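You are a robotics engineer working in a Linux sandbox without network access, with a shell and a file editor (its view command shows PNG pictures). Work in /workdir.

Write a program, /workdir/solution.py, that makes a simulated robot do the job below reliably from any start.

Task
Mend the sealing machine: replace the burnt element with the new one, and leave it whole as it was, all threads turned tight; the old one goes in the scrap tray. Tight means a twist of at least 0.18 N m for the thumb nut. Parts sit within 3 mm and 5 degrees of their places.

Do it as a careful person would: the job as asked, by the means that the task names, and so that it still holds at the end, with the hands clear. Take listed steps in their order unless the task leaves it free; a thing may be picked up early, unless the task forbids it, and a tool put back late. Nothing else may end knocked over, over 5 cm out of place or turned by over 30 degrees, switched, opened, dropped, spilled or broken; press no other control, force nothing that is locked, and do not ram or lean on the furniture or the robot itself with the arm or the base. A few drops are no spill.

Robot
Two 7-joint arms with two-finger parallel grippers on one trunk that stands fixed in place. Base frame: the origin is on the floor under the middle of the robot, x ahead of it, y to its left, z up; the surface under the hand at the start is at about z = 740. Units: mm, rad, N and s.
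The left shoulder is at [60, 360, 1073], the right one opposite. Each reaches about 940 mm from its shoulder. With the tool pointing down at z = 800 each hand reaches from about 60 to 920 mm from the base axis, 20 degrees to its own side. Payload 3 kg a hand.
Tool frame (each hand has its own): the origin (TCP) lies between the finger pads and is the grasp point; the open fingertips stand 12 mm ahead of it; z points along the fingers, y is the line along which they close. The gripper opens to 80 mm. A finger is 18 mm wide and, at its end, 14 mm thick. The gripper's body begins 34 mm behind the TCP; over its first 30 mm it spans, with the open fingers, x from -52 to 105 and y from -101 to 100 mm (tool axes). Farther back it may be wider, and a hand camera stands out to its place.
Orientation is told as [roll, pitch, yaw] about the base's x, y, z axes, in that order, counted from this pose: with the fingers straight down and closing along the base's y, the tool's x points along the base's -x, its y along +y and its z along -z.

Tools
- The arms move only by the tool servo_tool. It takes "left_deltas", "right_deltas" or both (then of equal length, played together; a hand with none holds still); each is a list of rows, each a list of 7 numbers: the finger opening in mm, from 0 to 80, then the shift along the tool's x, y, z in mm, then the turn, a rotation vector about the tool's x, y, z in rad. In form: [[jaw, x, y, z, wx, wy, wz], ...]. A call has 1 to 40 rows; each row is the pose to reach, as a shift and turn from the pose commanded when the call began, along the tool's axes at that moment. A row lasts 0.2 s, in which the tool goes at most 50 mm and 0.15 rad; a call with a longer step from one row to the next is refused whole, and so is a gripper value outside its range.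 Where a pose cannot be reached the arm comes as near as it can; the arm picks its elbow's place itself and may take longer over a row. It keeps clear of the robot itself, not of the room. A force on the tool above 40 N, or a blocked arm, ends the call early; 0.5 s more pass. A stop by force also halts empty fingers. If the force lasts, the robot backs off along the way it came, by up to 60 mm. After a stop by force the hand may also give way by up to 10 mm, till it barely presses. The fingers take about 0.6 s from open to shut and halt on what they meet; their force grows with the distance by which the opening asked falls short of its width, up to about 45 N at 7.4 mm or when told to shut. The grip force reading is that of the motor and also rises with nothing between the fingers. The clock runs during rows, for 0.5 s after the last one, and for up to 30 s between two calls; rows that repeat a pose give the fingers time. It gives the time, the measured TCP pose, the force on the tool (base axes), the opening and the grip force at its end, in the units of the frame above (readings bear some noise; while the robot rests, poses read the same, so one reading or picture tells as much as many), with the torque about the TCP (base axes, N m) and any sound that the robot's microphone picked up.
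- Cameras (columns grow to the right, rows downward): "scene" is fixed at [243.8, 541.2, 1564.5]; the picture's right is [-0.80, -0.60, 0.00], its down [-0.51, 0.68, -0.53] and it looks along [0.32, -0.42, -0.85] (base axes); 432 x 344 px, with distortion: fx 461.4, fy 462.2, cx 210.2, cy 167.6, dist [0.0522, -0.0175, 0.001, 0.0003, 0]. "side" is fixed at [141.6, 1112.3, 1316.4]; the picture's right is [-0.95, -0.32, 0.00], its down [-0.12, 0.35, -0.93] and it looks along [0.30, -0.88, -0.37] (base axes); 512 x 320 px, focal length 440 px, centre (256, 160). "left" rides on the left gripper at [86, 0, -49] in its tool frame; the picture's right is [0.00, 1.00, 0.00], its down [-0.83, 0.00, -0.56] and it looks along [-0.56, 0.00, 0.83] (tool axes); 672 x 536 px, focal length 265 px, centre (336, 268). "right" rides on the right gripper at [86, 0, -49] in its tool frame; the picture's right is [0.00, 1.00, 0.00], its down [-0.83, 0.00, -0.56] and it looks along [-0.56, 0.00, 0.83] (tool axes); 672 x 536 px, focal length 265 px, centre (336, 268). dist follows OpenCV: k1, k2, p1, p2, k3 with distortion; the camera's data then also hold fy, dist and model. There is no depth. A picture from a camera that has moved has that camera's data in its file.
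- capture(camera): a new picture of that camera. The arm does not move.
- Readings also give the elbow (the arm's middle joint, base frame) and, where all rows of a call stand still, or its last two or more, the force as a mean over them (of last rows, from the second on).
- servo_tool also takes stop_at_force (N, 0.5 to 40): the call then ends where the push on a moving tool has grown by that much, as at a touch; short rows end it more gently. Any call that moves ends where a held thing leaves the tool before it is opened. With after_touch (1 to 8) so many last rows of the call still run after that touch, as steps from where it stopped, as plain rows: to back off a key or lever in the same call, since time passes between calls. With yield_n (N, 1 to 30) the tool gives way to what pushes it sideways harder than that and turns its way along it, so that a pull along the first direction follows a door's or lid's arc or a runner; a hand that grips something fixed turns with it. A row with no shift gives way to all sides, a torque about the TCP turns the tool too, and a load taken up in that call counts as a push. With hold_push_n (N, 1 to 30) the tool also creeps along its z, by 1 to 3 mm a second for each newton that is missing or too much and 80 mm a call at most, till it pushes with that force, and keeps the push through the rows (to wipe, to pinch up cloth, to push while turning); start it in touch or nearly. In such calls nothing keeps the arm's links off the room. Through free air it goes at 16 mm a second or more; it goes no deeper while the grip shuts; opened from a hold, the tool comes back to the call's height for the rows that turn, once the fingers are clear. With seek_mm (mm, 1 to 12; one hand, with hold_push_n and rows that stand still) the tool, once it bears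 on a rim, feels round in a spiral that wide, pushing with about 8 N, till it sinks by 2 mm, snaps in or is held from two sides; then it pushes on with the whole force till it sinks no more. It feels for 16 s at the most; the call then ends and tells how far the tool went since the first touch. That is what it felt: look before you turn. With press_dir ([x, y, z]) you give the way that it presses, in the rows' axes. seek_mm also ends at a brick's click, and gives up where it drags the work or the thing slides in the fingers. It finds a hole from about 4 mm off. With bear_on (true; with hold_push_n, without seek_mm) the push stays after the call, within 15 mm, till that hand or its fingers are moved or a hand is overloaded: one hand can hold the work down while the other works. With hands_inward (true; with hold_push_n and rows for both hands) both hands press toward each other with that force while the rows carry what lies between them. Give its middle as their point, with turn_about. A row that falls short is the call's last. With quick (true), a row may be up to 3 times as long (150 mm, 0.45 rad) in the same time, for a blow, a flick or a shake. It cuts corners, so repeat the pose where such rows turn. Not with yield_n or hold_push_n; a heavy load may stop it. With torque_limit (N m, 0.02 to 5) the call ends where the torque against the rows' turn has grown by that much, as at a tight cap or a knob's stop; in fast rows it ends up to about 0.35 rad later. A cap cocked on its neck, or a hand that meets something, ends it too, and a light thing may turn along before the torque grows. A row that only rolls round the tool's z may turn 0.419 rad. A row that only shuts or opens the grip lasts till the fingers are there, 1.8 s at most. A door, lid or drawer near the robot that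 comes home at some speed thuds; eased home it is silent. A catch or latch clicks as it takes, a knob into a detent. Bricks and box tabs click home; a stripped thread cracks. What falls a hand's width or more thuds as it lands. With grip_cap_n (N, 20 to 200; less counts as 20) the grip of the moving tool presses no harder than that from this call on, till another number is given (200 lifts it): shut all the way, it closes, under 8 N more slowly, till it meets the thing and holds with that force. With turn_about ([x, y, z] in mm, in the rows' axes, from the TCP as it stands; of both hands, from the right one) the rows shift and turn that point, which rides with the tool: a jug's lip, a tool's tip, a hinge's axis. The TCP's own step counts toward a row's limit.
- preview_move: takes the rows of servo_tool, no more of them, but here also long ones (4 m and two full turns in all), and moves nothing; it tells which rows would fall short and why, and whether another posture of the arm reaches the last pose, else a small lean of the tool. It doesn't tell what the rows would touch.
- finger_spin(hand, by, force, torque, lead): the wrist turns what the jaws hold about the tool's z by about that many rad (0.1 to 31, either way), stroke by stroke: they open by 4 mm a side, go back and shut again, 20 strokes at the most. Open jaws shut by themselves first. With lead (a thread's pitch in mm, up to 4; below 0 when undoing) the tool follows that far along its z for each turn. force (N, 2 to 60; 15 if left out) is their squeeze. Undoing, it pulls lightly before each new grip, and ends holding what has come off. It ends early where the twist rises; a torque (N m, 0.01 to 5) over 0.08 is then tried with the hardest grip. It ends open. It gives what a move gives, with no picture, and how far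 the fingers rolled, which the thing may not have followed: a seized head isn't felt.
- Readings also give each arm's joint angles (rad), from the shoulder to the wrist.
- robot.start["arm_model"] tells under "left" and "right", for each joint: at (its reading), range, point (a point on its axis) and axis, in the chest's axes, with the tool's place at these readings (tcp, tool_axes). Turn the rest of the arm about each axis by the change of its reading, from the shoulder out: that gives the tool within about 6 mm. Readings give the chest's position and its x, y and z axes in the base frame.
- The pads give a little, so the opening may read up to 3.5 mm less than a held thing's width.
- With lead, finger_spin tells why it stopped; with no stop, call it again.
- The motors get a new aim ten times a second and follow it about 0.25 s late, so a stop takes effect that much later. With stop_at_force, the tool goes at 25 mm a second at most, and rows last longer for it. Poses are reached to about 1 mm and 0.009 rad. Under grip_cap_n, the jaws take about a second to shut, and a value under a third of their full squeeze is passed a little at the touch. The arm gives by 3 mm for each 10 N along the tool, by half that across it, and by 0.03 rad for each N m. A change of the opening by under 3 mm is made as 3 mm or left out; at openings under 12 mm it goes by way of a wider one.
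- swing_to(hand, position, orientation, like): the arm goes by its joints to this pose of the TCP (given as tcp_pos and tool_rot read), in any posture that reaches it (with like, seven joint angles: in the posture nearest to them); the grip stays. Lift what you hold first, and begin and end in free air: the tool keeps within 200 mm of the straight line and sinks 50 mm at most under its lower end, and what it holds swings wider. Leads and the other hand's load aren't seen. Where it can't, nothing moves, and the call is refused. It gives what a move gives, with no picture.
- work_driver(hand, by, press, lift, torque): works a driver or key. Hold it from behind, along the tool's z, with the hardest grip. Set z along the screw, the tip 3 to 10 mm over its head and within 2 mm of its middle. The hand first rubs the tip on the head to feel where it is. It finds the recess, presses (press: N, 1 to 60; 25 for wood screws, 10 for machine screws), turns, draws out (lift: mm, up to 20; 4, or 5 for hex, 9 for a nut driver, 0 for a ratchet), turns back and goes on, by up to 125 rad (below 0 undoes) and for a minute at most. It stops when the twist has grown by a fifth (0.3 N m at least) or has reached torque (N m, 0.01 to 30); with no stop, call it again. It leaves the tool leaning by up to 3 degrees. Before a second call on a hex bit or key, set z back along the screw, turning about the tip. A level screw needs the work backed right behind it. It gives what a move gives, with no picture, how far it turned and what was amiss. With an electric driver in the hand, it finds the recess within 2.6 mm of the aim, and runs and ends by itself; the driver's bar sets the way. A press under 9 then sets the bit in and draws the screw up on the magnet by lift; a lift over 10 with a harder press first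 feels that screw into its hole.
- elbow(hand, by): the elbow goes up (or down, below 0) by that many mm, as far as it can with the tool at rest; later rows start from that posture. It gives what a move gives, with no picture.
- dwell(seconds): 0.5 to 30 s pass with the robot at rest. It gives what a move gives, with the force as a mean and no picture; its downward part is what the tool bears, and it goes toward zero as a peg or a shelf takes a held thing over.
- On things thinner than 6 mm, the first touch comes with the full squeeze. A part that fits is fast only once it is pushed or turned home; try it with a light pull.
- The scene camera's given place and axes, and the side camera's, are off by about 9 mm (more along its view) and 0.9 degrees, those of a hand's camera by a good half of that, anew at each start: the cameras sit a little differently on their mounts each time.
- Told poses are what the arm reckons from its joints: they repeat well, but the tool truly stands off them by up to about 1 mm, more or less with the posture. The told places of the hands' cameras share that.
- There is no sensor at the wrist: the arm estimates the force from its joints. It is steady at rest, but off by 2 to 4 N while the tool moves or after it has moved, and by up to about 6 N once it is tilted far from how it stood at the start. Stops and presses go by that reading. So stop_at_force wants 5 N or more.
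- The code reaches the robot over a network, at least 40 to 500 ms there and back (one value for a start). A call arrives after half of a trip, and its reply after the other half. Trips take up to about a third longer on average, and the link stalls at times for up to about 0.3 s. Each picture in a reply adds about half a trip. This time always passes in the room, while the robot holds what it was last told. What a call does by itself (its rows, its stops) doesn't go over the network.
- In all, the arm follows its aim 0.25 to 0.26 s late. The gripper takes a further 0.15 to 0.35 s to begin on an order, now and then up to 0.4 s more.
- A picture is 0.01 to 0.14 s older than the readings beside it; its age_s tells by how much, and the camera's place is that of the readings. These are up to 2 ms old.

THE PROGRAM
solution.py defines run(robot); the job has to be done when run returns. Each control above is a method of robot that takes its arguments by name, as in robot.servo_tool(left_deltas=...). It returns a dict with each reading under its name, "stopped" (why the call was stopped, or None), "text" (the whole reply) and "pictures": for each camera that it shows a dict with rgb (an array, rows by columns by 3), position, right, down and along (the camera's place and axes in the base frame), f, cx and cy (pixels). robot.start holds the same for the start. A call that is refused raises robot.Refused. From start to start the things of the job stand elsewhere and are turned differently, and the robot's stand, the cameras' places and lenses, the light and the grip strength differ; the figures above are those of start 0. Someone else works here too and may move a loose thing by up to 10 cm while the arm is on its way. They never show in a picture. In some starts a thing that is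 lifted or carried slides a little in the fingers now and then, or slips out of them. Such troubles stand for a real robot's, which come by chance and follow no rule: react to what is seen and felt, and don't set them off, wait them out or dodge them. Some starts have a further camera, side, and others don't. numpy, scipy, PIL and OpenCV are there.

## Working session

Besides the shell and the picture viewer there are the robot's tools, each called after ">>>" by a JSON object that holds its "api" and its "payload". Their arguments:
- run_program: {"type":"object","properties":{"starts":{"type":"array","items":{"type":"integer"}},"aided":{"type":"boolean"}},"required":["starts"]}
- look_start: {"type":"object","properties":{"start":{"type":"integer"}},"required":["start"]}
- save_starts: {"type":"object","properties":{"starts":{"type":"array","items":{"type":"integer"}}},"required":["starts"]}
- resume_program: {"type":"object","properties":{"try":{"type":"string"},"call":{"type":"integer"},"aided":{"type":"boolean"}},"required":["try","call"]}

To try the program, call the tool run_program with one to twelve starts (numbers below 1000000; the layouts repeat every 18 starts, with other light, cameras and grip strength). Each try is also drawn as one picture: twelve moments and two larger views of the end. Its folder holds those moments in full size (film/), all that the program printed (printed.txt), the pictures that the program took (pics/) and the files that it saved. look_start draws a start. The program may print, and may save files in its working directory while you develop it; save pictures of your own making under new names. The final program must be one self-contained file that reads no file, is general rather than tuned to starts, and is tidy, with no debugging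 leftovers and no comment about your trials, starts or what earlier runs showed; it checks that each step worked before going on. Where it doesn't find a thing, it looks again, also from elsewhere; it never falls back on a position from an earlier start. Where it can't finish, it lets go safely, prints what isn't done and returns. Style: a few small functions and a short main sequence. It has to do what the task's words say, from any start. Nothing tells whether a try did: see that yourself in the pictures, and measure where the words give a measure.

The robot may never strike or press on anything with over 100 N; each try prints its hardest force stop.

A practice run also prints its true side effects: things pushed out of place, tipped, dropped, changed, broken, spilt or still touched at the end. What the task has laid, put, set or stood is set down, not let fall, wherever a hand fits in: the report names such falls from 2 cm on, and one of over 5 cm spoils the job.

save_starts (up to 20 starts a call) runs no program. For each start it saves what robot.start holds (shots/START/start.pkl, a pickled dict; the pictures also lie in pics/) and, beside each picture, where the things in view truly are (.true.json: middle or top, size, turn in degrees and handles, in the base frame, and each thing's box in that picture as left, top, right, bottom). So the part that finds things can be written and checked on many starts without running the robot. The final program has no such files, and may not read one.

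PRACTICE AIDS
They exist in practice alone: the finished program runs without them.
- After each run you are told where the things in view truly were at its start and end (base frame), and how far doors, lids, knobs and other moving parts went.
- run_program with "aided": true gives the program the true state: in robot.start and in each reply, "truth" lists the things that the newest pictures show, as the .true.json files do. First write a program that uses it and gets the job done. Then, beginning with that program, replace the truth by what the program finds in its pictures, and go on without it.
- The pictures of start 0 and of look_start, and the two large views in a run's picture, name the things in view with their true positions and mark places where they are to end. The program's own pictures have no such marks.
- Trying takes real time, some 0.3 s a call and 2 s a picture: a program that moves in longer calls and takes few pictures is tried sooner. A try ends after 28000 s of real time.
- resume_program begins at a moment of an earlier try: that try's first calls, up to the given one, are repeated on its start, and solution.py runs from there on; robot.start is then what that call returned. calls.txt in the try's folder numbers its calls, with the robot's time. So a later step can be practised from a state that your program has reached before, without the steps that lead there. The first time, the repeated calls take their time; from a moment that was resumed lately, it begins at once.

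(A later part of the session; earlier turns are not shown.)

View /workdir/v.png

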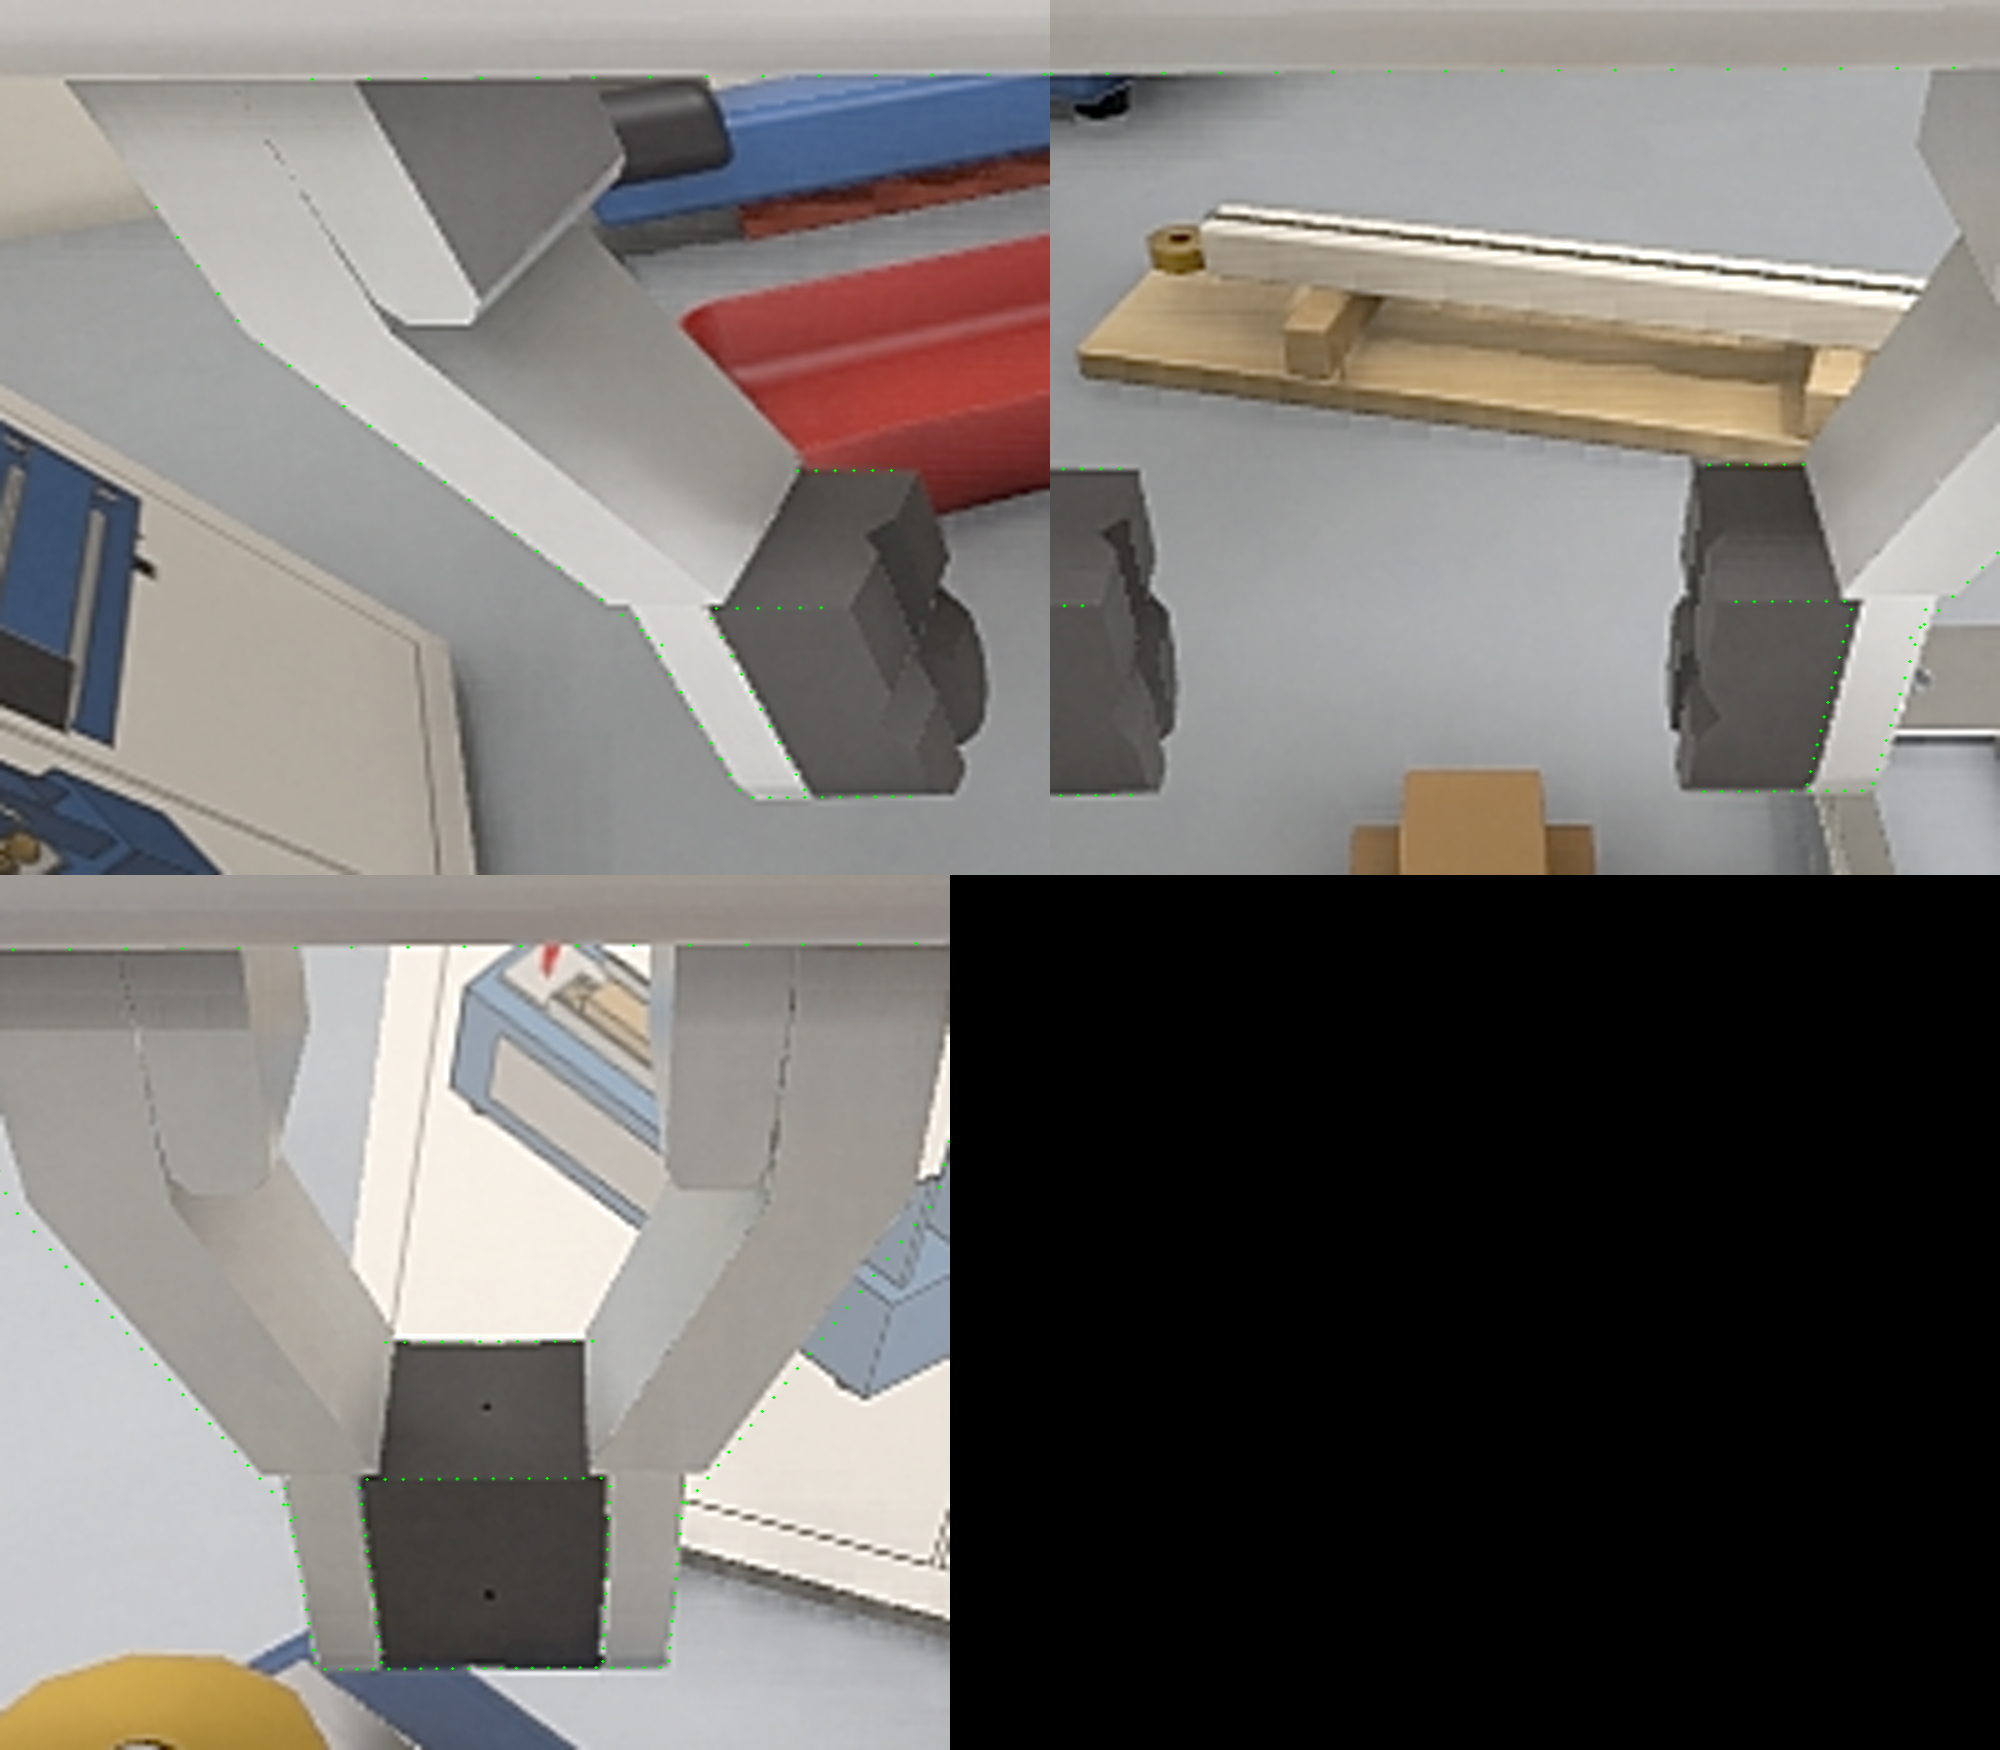

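```bash
cd /workdir; ls; ls dev runs shots; cat dev/base.py; cat dev/util.py
```

```text
dev
m_scene.png
pics
runs
shots
solution.py
start0
v.png
v2.png
dev:
P1.pkl
P2.pkl
P3.pkl
base.py
e1.py
e2.py
e3.py
e4.py
e5.py
e6.py
fit1.py
fit2.py
fit3.py
fit4.py
meas.py
mont.py
util.py

runs:
002_start0
003_start0
004_start0
005_start0
006_start0
007_start0
008_start0
009_start0

shots:
0
1
10
11
12
13
14
15
16
17
2
3
4
5
6
7
8
9
import numpy as np, cv2, json, pickle
from scipy.spatial.transform import Rotation as Rot
R0=np.diag([-1.,1,-1])
def rpy(r,p,y): return Rot.from_euler('xyz',[r,p,y]).as_matrix()@R0
def down(yaw): return rpy(0,0,yaw)
CAMP=np.array([86.,0,-49])
class Hand:
    def __init__(s,robot,name):
        s.r=robot; s.n=name; s.take(robot.start); s.jaw=80 if s.width>78 else s.width; s.sync()
    def sync(s): s.cp,s.cR=s.p.copy(),s.R.copy()
    def take(s,o):
        s.o=o; s.p=np.array(o[s.n+'_tcp_pos']); s.R=rpy(*o[s.n+'_tool_rot']); s.width=o[s.n+'_width']; s.F=np.array(o[s.n+'_force']); s.T=np.array(o[s.n+'_wrist_torque']); s.q=o[s.n+'_joint angles']; return o
    def rows(s,poses,step=40,rstep=.12):
        out=[]; p0,Rp=s.cp,s.cR
        for p,R in poses:
            w=Rot.from_matrix(Rp.T@R).as_rotvec()
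            n=max(1,int(np.ceil(max(np.linalg.norm(p-p0)/step,np.linalg.norm(w)/rstep))))
            for i in range(1,n+1):
                pi=p0+(p-p0)*i/n; Ri=Rp@Rot.from_rotvec(w*i/n).as_matrix()
                out.append((pi,Ri))
            p0,Rp=p,R
        return out
    def play(s,path,jaw=None,**kw):
        if jaw is not None: s.jaw=jaw
        for k in range(0,len(path),40):
            rows=[[float(s.jaw),*map(float,s.cR.T@(p-s.cp)),*map(float,Rot.from_matrix(s.cR.T@R).as_rotvec())] for p,R in path[k:k+40]]
            o=s.take(s.r.servo_tool(**{s.n+'_deltas':rows},**kw))
            if o['stopped']: print('STOP',o['stopped'][:90]); s.sync(); break
            s.cp,s.cR=path[k:k+40][-1]
        return o
    def go(s,p,R=None,jaw=None,step=40,rstep=.12,**kw):
        R=s.cR if R is None else R; p=np.array(p,float)
        o=s.play(s.rows([(p,R)],step,rstep),jaw,**kw)
        print(s.n,'go',p.round(1),'err',(s.p-p).round(1),np.round(Rot.from_matrix(s.R@R.T).as_rotvec(),3),'F',s.F,'T',s.T,'w',s.width,'t',o['time'])
        return o
    def raw(s,rows,**kw):
        o=s.take(s.r.servo_tool(**{s.n+'_deltas':[[float(x) for x in r] for r in rows]},**kw)); r=rows[-1]
        if o['stopped']: print('STOP',o['stopped'][:120]); s.sync()
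        else: s.cp=s.cp+s.cR@np.array(r[1:4],float); s.cR=s.cR@Rot.from_rotvec(r[4:7]).as_matrix(); s.jaw=r[0]
        return o
    def grip(s,jaw,**kw):
        s.jaw=jaw
        o=s.take(s.r.servo_tool(**{s.n+'_deltas':[[jaw,0,0,0,0,0,0]]*2},**kw)); print('grip',jaw,s.width,o[s.n+'_gripper_force'],s.F,s.T); return o
    def snap(s,name):
        o=s.r.capture(camera=s.n); pic=o['pictures'][s.n]
        pickle.dump({'pic':pic,'truth':o.get('truth'),'p':s.p,'R':s.R},open(name+'.pkl','wb')); cv2.imwrite(name+'.png',pic['rgb'][...,::-1]); return o
    def camgo(s,c,R,**kw): return s.go(np.array(c)-R@CAMP,R,**kw)
def things(o,name): return [t for t in o['truth'] if t['name']==name and 'centre' in t]
def look(H,c,yaw,pitch,name,roll=0):
    H.camgo(c,rpy(roll,pitch,yaw)); return H.snap(name)
a0=np.radians(-116.3); EX=np.array([np.cos(a0),np.sin(a0),0]); EY=np.array([-EX[1],EX[0],0]); C0=np.array([574,33.3,0.])
def W(u,v,z): return C0+u*EX+v*EY+[0,0,z]
def dwell(H,t=1):
    o=H.take(H.r.dwell(seconds=t)); print('dwell',H.F,H.T,H.p); return o
def tr(o):
    for t in o['truth']:
        if 'size' in t and 'centre' in t and t['name'] not in('leaflet',): print('   ',t['name'],t['centre'],t['size'],t['yaw'],t['tilt'],t['foot_top_z'])

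def nuts(o): print('  nuts',[(t['centre'],t['yaw'],t['tilt']) for t in things(o,'thumb nut')], [(t['centre'],t['yaw']) for t in things(o,'clamp frame')])
def extra(o): return [l for l in o['text'].split('\n') if not l.startswith(('left','right','chest','time'))]
import numpy as np, cv2, pickle, json, glob
def proj(pic,P):
    d=np.asarray(P,float)-pic['position']
    z=d@pic['along']; zz=np.where(z>1,z,1e-3)
    x=d@pic['right']/zz; y=d@pic['down']/zz
    if 'dist' in pic:
        k1,k2,p1,p2,k3=pic['dist']; r2=np.minimum(x*x+y*y,1.5); s=1+k1*r2+k2*r2*r2+k3*r2**3
        x,y=x*s+2*p1*x*y+p2*(r2+2*x*x),y*s+p1*(r2+2*y*y)+2*p2*x*y
    return np.stack([pic['cx']+pic['f']*x,pic['cy']+pic.get('fy',pic['f'])*y],-1)
def ortho(pic,z=740,x=(150,1150),y=(-750,950),s=4):
    X,Y=np.meshgrid(np.arange(x[1],x[0],-s),np.arange(y[1],y[0],-s),indexing='ij')
    uv=proj(pic,np.stack([X,Y,0*X+z],-1)).astype('f4')
    if 'dist' not in pic and pic['rgb'].shape[0]==536: uv[uv[...,1]>490]=-5
    return cv2.remap(pic['rgb'],uv[...,0],uv[...,1],cv2.INTER_LINEAR)
def truth(i):
    th={}
    for f in glob.glob(f'/workdir/shots/{i}/pics/*.true.json'):
        for t in json.load(open(f))['things']:
            if 'centre' in t: th[(t['name'],tuple(t['centre']))]=t
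    return list(th.values())
```

```bash
cd /workdir; cat dev/meas.py; cat dev/fit4.py; cat dev/e6.py; cat dev/mont.py
```

```text
"""parametric multi-view edge fit, for measuring shapes"""
import numpy as np, cv2, pickle
from scipy.spatial.transform import Rotation as Rot
from scipy.ndimage import map_coordinates
def T(R=np.eye(3),p=(0,0,0)):
    M=np.eye(4); M[:3,:3]=R; M[:3,3]=p; return M
def se(v): return T(Rot.from_rotvec(v[3:]).as_matrix(),v[:3])
def ap(M,P): return P@M[:3,:3].T+M[:3,3]
def load(f,hand='L'):
    d=pickle.load(open(f+'.pkl','rb')); p=d['pic']
    R=Rot.from_matrix(np.stack([p['right'],p['down'],p['along']],1)).as_matrix()
    return dict(name=f,rgb=p['rgb'],C=T(R,p['position']),f=p['f'],c=np.array([p['cx'],p['cy']]),hand=hand,tool=T(d['R'],d['p']),truth=d['truth'],
                g=cv2.GaussianBlur(np.sqrt(p['rgb'].astype('f4')+4)*12,(0,0),.6))
def pr(v,Pc): return v['c']+v['f']*Pc[...,:2]/Pc[...,2:]
def prim_edges(pr_,eye,counts=None):
    """returns list of (N,3) polylines + flags"""
    out=[]
    if pr_[0]=='box':
        b=np.array(pr_[1],float).reshape(3,2); r=pr_[2] if len(pr_)>2 else 0
        for a in range(3):
            i,j=(a+1)%3,(a+2)%3
            for si in (0,1):
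                for sj in (0,1):
                    s=np.zeros(3); s[i]=2*si-1; s[j]=2*sj-1
                    A=np.zeros(3); A[i]=b[i,si]; A[j]=b[j,sj]; A=A-r*s; B=A.copy(); A[a]=b[a,0]+r; B[a]=b[a,1]-r
                    fi=(eye[i]-b[i,si])*s[i]>0; fj=(eye[j]-b[j,sj])*s[j]>0
                    ok=(fi!=fj) if r else (fi or fj)
                    if r:
                        n=np.cross(np.eye(3)[a],eye-A); n/=np.linalg.norm(n); n*=np.sign(n@s); A=A+r*n; B=B+r*n
                    out.append(('l',A,B,ok))
    elif pr_[0] in('cyl','ycyl'):
        cx,cy,r,z0,z1=pr_[1]; perm=[0,1,2] if pr_[0]=='cyl' else [0,2,1]
        e=eye[perm]; d=e[:2]-[cx,cy]; D=np.hypot(*d); th=np.arctan2(d[1],d[0]); al=np.arccos(min(1,r/D))
        for z,vis in ((z1,e[2]>z1),(z0,e[2]<z0)):
            out.append(('c',np.array([cx,cy,z]),(r,th,np.pi if vis else al,perm),vis or al>.1))
        for s in (-1,1):
            q=np.array([cx+r*np.cos(th+s*al),cy+r*np.sin(th+s*al)])
            out.append(('l',np.r_[q,z0][perm],np.r_[q,z1][perm],al>.1))
    elif pr_[0]=='line': out.append(('l',np.array(pr_[1],float),np.array(pr_[2],float),True))
    elif pr_[0]=='ring': out.append(('c',np.array(pr_[1],float),(pr_[2],0,np.pi,[0,1,2]),True))
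    return out
def elen(e): return np.linalg.norm(e[2]-e[1]) if e[0]=='l' else 2*e[2][2]*e[2][0]
def epts(e,t):
    if e[0]=='l': return e[1]+t[:,None]*(e[2]-e[1])
    r,th,al,perm=e[2]; a=th+al*(2*t-1); return (e[1]+r*np.stack([np.cos(a),np.sin(a),0*a],1))[:,perm]
def hidden(P,eye,prims,m=.25):
    h=np.zeros(len(P),bool); D=eye-P
    for p in prims:
        if p[0]=='box':
            b=np.array(p[1],float).reshape(3,2); s=m+(p[2]*.6 if len(p)>2 else 0)
            t0=(b[:,0]+s-P)/(D+1e-9); t1=(b[:,1]-s-P)/(D+1e-9)
            if (b[:,1]-b[:,0]<2*s).any(): continue
            lo=np.minimum(t0,t1).max(1); hi=np.maximum(t0,t1).min(1); h|=(hi>np.maximum(lo,0))&(lo<1)
        elif p[0] in('cyl','ycyl'):
            cx,cy,r,z0,z1=p[1]; perm=[0,1,2] if p[0]=='cyl' else [0,2,1]; Q=P[:,perm]; E=D[:,perm]
            o=Q[:,:2]-[cx,cy]; a=(E[:,:2]**2).sum(1)+1e-9; b=(o*E[:,:2]).sum(1); c=(o**2).sum(1)-(r-m)**2; dd=b*b-a*c; sq=np.sqrt(np.maximum(dd,0))
            t0=(z0+m-Q[:,2])/(E[:,2]+1e-9); t1=(z1-m-Q[:,2])/(E[:,2]+1e-9)
            lo=np.maximum((-b-sq)/a,np.minimum(t0,t1)); hi=np.minimum((-b+sq)/a,np.maximum(t0,t1)); h|=(dd>0)&(hi>np.maximum(lo,0))&(lo<1)
    return h
def fingermask(uv,w=80):
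    x=np.abs(uv[:,0]-336)-(w-80)*1.27; y=uv[:,1]
    return (y>490)|((y>345)&(x>92+np.maximum(0,y-425)*1.0)&(x<175+(y-345)*.95))
class Fit:
    """scene(P,view)-> list of (pose 4x4, prims); cam(P,view)->4x4"""
    def __init__(s,views,P,scene,cam): s.V,s.P,s.scene,s.cam=views,P,scene,cam
    def plan(s,v):
        C=s.cam(s.P,v); Ci=np.linalg.inv(C); sc=s.scene(s.P,v); pl=[]
        for k,(M,prims) in enumerate(sc):
            eye=ap(np.linalg.inv(M),C[:3,3])
            for i,p in enumerate(prims):
                if len(p)>3 and p[3]=='occ': continue
                for j,e in enumerate(prim_edges(p,eye)):
                    if not e[3] or elen(e)<.5: continue
                    dist=np.linalg.norm(epts(e,np.array([.5]))[0]-eye); n=int(np.clip(elen(e)*265/dist/3,2,40))
                    t=(np.arange(n)+.5)/n; Pw=ap(M,epts(e,t)); Pc=ap(Ci,Pw); ok=Pc[:,2]>15; uv=pr(v,Pc)
                    ok&=(uv[:,0]>6)&(uv[:,0]<665)&(uv[:,1]>6)&(uv[:,1]<528)
                    if not(len(p)>3 and p[3]=='tool'): ok&=~fingermask(uv,v.get('w',80))
                    for M2,pr2 in sc:
                        Mi=np.linalg.inv(M2); ok&=~hidden(ap(Mi,Pw),ap(Mi,C[:3,3]),pr2)
                    if ok.any(): pl.append((k,i,j,t[ok]))
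        return pl
    def pts(s,P,v,pl,dt=0):
        C=s.cam(P,v); Ci=np.linalg.inv(C); sc=s.scene(P,v); cache={}; out=[]
        for k,i,j,t in pl:
            if (k,i) not in cache: M=sc[k][0]; cache[k,i]=(Ci@M,prim_edges(sc[k][1][i],ap(np.linalg.inv(M),C[:3,3])))
            M,E=cache[k,i]; out.append(ap(M,epts(E[j],t+dt)))
        return pr(v,np.vstack(out)) if out else np.zeros((0,2))
    def search(s,v,pl,rng):
        uv=s.pts(s.P,v,pl); tg=s.pts(s.P,v,pl,1e-3)-uv; tg/=np.linalg.norm(tg,axis=1,keepdims=True)+1e-12; n=tg[:,::-1]*[1,-1]
        o=np.arange(-rng-1,rng+1.01,.25); prof=0
        for a in(-1,0,1):
            Q=(uv[:,None]+o[None,:,None]*n[:,None]+a*tg[:,None]).astype('f4'); prof=prof+cv2.remap(v['g'],Q[...,0],Q[...,1],cv2.INTER_CUBIC)/3
        g=np.linalg.norm(prof[:,4:]-prof[:,:-4],axis=2); o=o[2:-2]
        pk=(g[:,1:-1]>=g[:,2:])&(g[:,1:-1]>g[:,:-2]); sc=np.where(pk,g[:,1:-1],0)*np.exp(-.5*(o[1:-1]/(rng*.7))**2)
        k=sc.argmax(1)+1; I=np.arange(len(k)); a,b,c=g[I,k-1],g[I,k],g[I,k+1]
        d=o[k]+.25*.5*(a-c)/np.minimum(a-2*b+c,-1e-6); w=np.clip((b-3)/12,0,1)*(sc.max(1)>0)
        return uv,n,np.where(w>0,d,0),w
    def step(s,free,rng,sig,prior=None):
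        H=np.zeros((len(free),)*2); g=np.zeros(len(free)); rs=[]; data=[]
        for v in s.V:
            pl=s.plan(v)
            if not pl: continue
            uv,n,d,w=s.search(v,pl,rng); J=np.zeros((len(d),len(free)))
            for i,k in enumerate(free):
                if '@' in k and not k.endswith('@'+v['name']): continue
                P=dict(s.P); P[k]+=1e-3; J[:,i]=((s.pts(P,v,pl)-uv)*n).sum(1)/1e-3
            data.append((J,d,w))
        J,d,w=[np.concatenate(x) for x in zip(*data)]; x=np.zeros(len(free))
        pw=np.array([1/prior[k][1]**2 if prior and k in prior else 0 for k in free]); p0=np.array([prior[k][0]-s.P[k] if prior and k in prior else 0 for k in free])
        for it in range(8):
            r=d-J@x; ww=w/(1+(r/sig)**2)**2/4; A=J.T@(J*ww[:,None])+np.diag(pw+.05); x=np.linalg.solve(A,J.T@(ww*d)+pw*p0)
        for k,dx in zip(free,x): s.P[k]+=dx
        s.sd=dict(zip(free,np.sqrt(np.diag(np.linalg.inv(A))))); return np.median(np.abs(r[w>.3])),len(r)
    def draw(s,v,box=None,z=3):
        im=v['rgb'][...,::-1]; uv=s.pts(s.P,v,s.plan(v))
        if box is None: lo=np.maximum(uv.min(0)-12,0).astype(int); hi=np.minimum(uv.max(0)+12,[672,536]).astype(int)
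        else: lo,hi=np.array(box[:2]),np.array(box[2:])
        im=cv2.resize(im[lo[1]:hi[1],lo[0]:hi[0]],None,fx=z,fy=z,interpolation=cv2.INTER_CUBIC)
        for q in (uv-lo+.5)*z-.5: cv2.circle(im,(int(q[0]*16),int(q[1]*16)),16,(0,255,0),-1,cv2.LINE_AA,4)
        return im[::-1,::-1]
def vec(P,k,suf=''): return np.array([P.get(k+a+suf,0) for a in('x','y','z')]+[P.get(k+a+suf,0)/200 for a in 'abc'])
def keys(k,suf=''): return [k+a+suf for a in 'xyzabc']
def tile(ims,W=2000):
    rows=[];cur=[];w=0
    for im in ims:
        if w+im.shape[1]>W and cur: rows.append(cur); cur=[]; w=0
        cur.append(im); w+=im.shape[1]
    rows.append(cur); W=max(sum(i.shape[1] for i in r) for r in rows); out=[]
    for r in rows:
        h=max(i.shape[0] for i in r); o=np.zeros((h,W,3),np.uint8); x=0
        for i in r: o[:i.shape[0],x:x+i.shape[1]]=i; x+=i.shape[1]
        out.append(o)
    return np.vstack(out)
import sys; sys.path.insert(0,'/workdir/dev')
from meas import *
P3=pickle.load(open('/workdir/dev/P3.pkl','rb'))
R='/workdir/runs/'
V=[]
for run,n,w in [('003','b1',80),('003','b2',80),('003','b4',80),('002','leaf1',80),('002','n0',80),('009','f4',64.4),('009','f6',64.4),('009','g6',40.5),('009','g7',40.5),('009','g0',36),('006','d1',0),('006','d2',0)]:
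    v=load(R+run+'_start0/'+n); v['w']=w; v['id']=n; V.append(v)
print(np.mean([np.linalg.inv(v['tool'])@v['C'] for v in V],0).round(4), np.std([np.linalg.inv(v['tool'])@v['C'] for v in V],0).round(4))
Cn=np.mean([np.linalg.inv(v['tool'])@v['C'] for v in V],0)
P=dict(x0=-9,x1=9,y0=0,y1=9,y2=14,z0=-3.5,z1=11.5,oy=0,sx=9.5,sx0=-9.5,sy0=15.5,sz0=-3.5,sy1=26,sz1=-18.5,si0=8,si1=18,bz=-33,rx=0,rz=0,yi=0)
def cam(P,v): return Cn@se(vec(P3,'L'))
def scene(P,v):
    pr=[]
    for s in(1,-1):
        p=lambda x,y,z:[P[x],s*(v['w']/2+P[y]),P[z] if isinstance(z,str) else z]
        L=lambda a,b:pr.append(('line',p(*a),p(*b),'tool'))
        L(('x1','yi','z1'),('x1','y2','z1')); L(('x1','y1','z0'),('x1','y1','z1')); L(('x1','y2','z0'),('x1','y2','z1')); L(('x0','yi','z0'),('x0','si0','z0'))
        L(('sx','sy0','sz0'),('sx','sy1','sz1')); L(('sx','sy1','sz1'),('sx','sy1',-29)); L(('x1','yi','z0'),('x1','y1','z0'))
    pr.append(('line',[31,-40,P['bz']],[31,40,P['bz']],'tool'))
    return [(T(Rot.from_rotvec([P['rx']/200,0,P['rz']/200]).as_matrix(),[0,P['oy'],0]),pr)]
F=Fit(V,P,scene,cam); P['bz']=-38
for rng,sig in((8,5),(6,3),(4,2),(3,1),(2,.5),(2,.5),(2,.5)): print(F.step('y1 y2 z0 z1 oy x0 x1 sx sy0 sy1 sz1 bz rx rz'.split(),rng,sig))
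print({k:float(round(v,2)) for k,v in P.items()},{k:float(round(v,2)) for k,v in F.sd.items()})
for v in V: v['rgb']=(255*(v['rgb']/255.)**.7).astype('u1')
cv2.imwrite('/workdir/v.png',tile([F.draw(V[0],(430,335,640,510),5),F.draw(V[7],(230,335,420,510),5),F.draw(V[10],(255,335,445,510),5)],2100))
def setdown(H,p,R,open_,name):
    p=np.array(p,float); H.go(np.r_[H.cp[:2],900]); H.go(np.r_[p[:2],900],R); H.go(p+[0,0,12]); H.snap(name); H.go(p-[0,0,4],step=3,stop_at_force=6); print('touch at',H.p,H.F); H.grip(open_); H.go(H.cp+[0,0,70])
def one(o,n): print('   ',n,[(t['centre'],t['yaw'],t['tilt'],t['foot_top_z']) for t in things(o,n)])
def run(robot):
    L=Hand(robot,'left'); R=Hand(robot,'right'); D=np.array([0,-1.,0])
    Y=-np.pi/2
    L.go(W(-20,0,900)+D,down(a0),jaw=64); L.snap('f0')
    L.go(W(-20,0,814)+D,step=20,stop_at_force=8); L.grip(0); L.snap('f1')
    L.go(L.cp+[0,0,25],step=4); one(L.snap('f2'),'clamp frame')
    setdown(L,[420,580,754],down(Y),64,'f3'); one(L.snap('f4'),'clamp frame')
    look(L,[420,660,900],Y,.3,'f5'); look(L,[340,560,860],0,0,'f6')
    L.go([450,400,950],down(Y))
    L.go(W(0,0,900)+D,down(a0),jaw=36); L.snap('g0')
    look(L,W(-100,0,940),a0,.3,'g1'); look(L,W(0,-80,900),a0+np.pi/2,0,'g2')
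    L.go(W(0,0,860)+D,down(a0))
    L.go(W(0,0,814)+D,step=20,stop_at_force=8); L.grip(0,grip_cap_n=20); L.snap('g3')
    L.go(L.cp+[0,0,25],step=4); one(L.snap('g4'),'tape cover')
    setdown(L,[500,560,756],down(Y),40,'g5'); one(L.snap('g6'),'tape cover')
    look(L,[500,690,830],Y,0,'g7'); look(L,[420,560,830],0,0,'g8')
    L.go([450,400,950],down(Y))
    L.go(W(0,0,900)+D,down(a0),jaw=80); L.snap('h0')
    look(L,W(-100,0,940),a0,.3,'h1'); look(L,W(-60,-80,900),a0+np.pi/2,0,'h2')
    L.go([450,400,950],down(0))
    R.go(W(0,0,900)+D,down(a0+np.pi),jaw=36); R.snap('h3')
    R.go(W(0,0,812.5)+D,step=20,stop_at_force=8); R.grip(0,grip_cap_n=20); R.snap('h4')
    R.go(R.cp+[0,0,20],step=3); one(R.snap('h5'),'burnt element')
    setdown(R,[545,-248,758],down(0),30,'h6'); one(R.snap('h7'),'burnt element')
    R.go([450,-350,1000])
    L.go(W(0,0,900)+D,down(a0),jaw=80); L.snap('i0')
    look(L,W(-160,0,920),a0,0,'i1'); look(L,W(-100,0,940),a0,.3,'i2'); look(L,W(60,0,930),a0,.3,'i3')
    look(L,W(120,-80,920),a0+np.pi/2,0,'i4');look(L,W(0,-80,890),a0+np.pi/2,0,'i5'); look(L,W(-100,-80,880),a0+np.pi/2,0,'i6')
    L.go([500,300,950],down(0))
import sys,cv2,numpy as np
d=sys.argv[1]; names=sys.argv[2].split(','); cols=int(sys.argv[3]) if len(sys.argv)>3 else 3
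s=float(sys.argv[4]) if len(sys.argv)>4 else 1
ims=[]
for n in names:
    im=cv2.imread(f'{d}/{n}.png')[::-1,::-1].copy()
    if s!=1: im=cv2.resize(im,None,fx=s,fy=s,interpolation=cv2.INTER_CUBIC if s>1 else cv2.INTER_AREA)
    cv2.putText(im,n,(5,25),0,.8,(0,255,255),2); ims.append(im)
while len(ims)%cols: ims.append(ims[0]*0)
cv2.imwrite(sys.argv[5] if len(sys.argv)>5 else '/workdir/v.png',np.vstack([np.hstack(ims[i:i+cols]) for i in range(0,len(ims),cols)]))
```

View /workdir/start0/pics/000_scene.png

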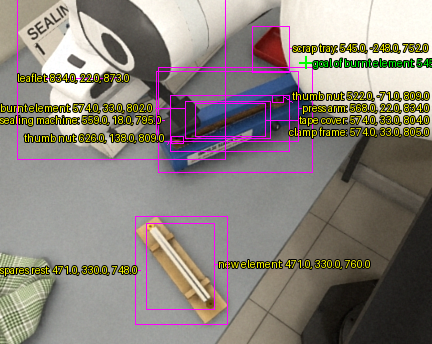

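View /workdir/start0/pics/000_left.png

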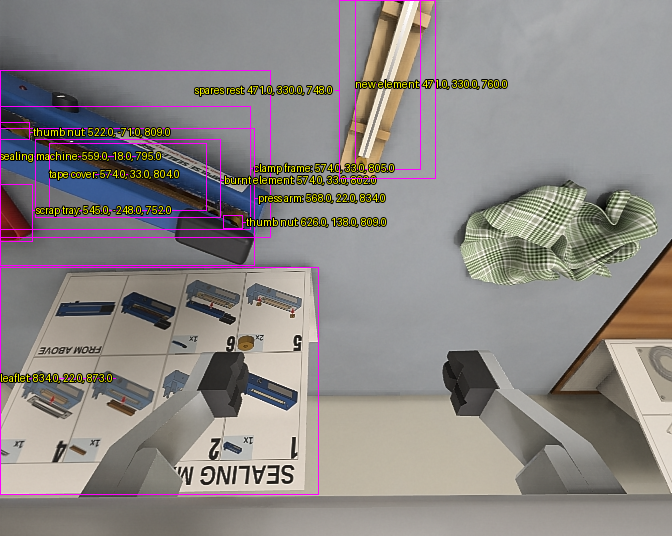

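```bash
cd /workdir; python3 dev/mont.py runs/009_start0 f0,f1,f2,f3,f4,g0,g3,g4,g5 3 1 v.png; python3 dev/mont.py runs/009_start0 h0,h3,h4,h5,h6,h7,i0,i1,i2 3 1 v2.png
```

```text
(no output)
```

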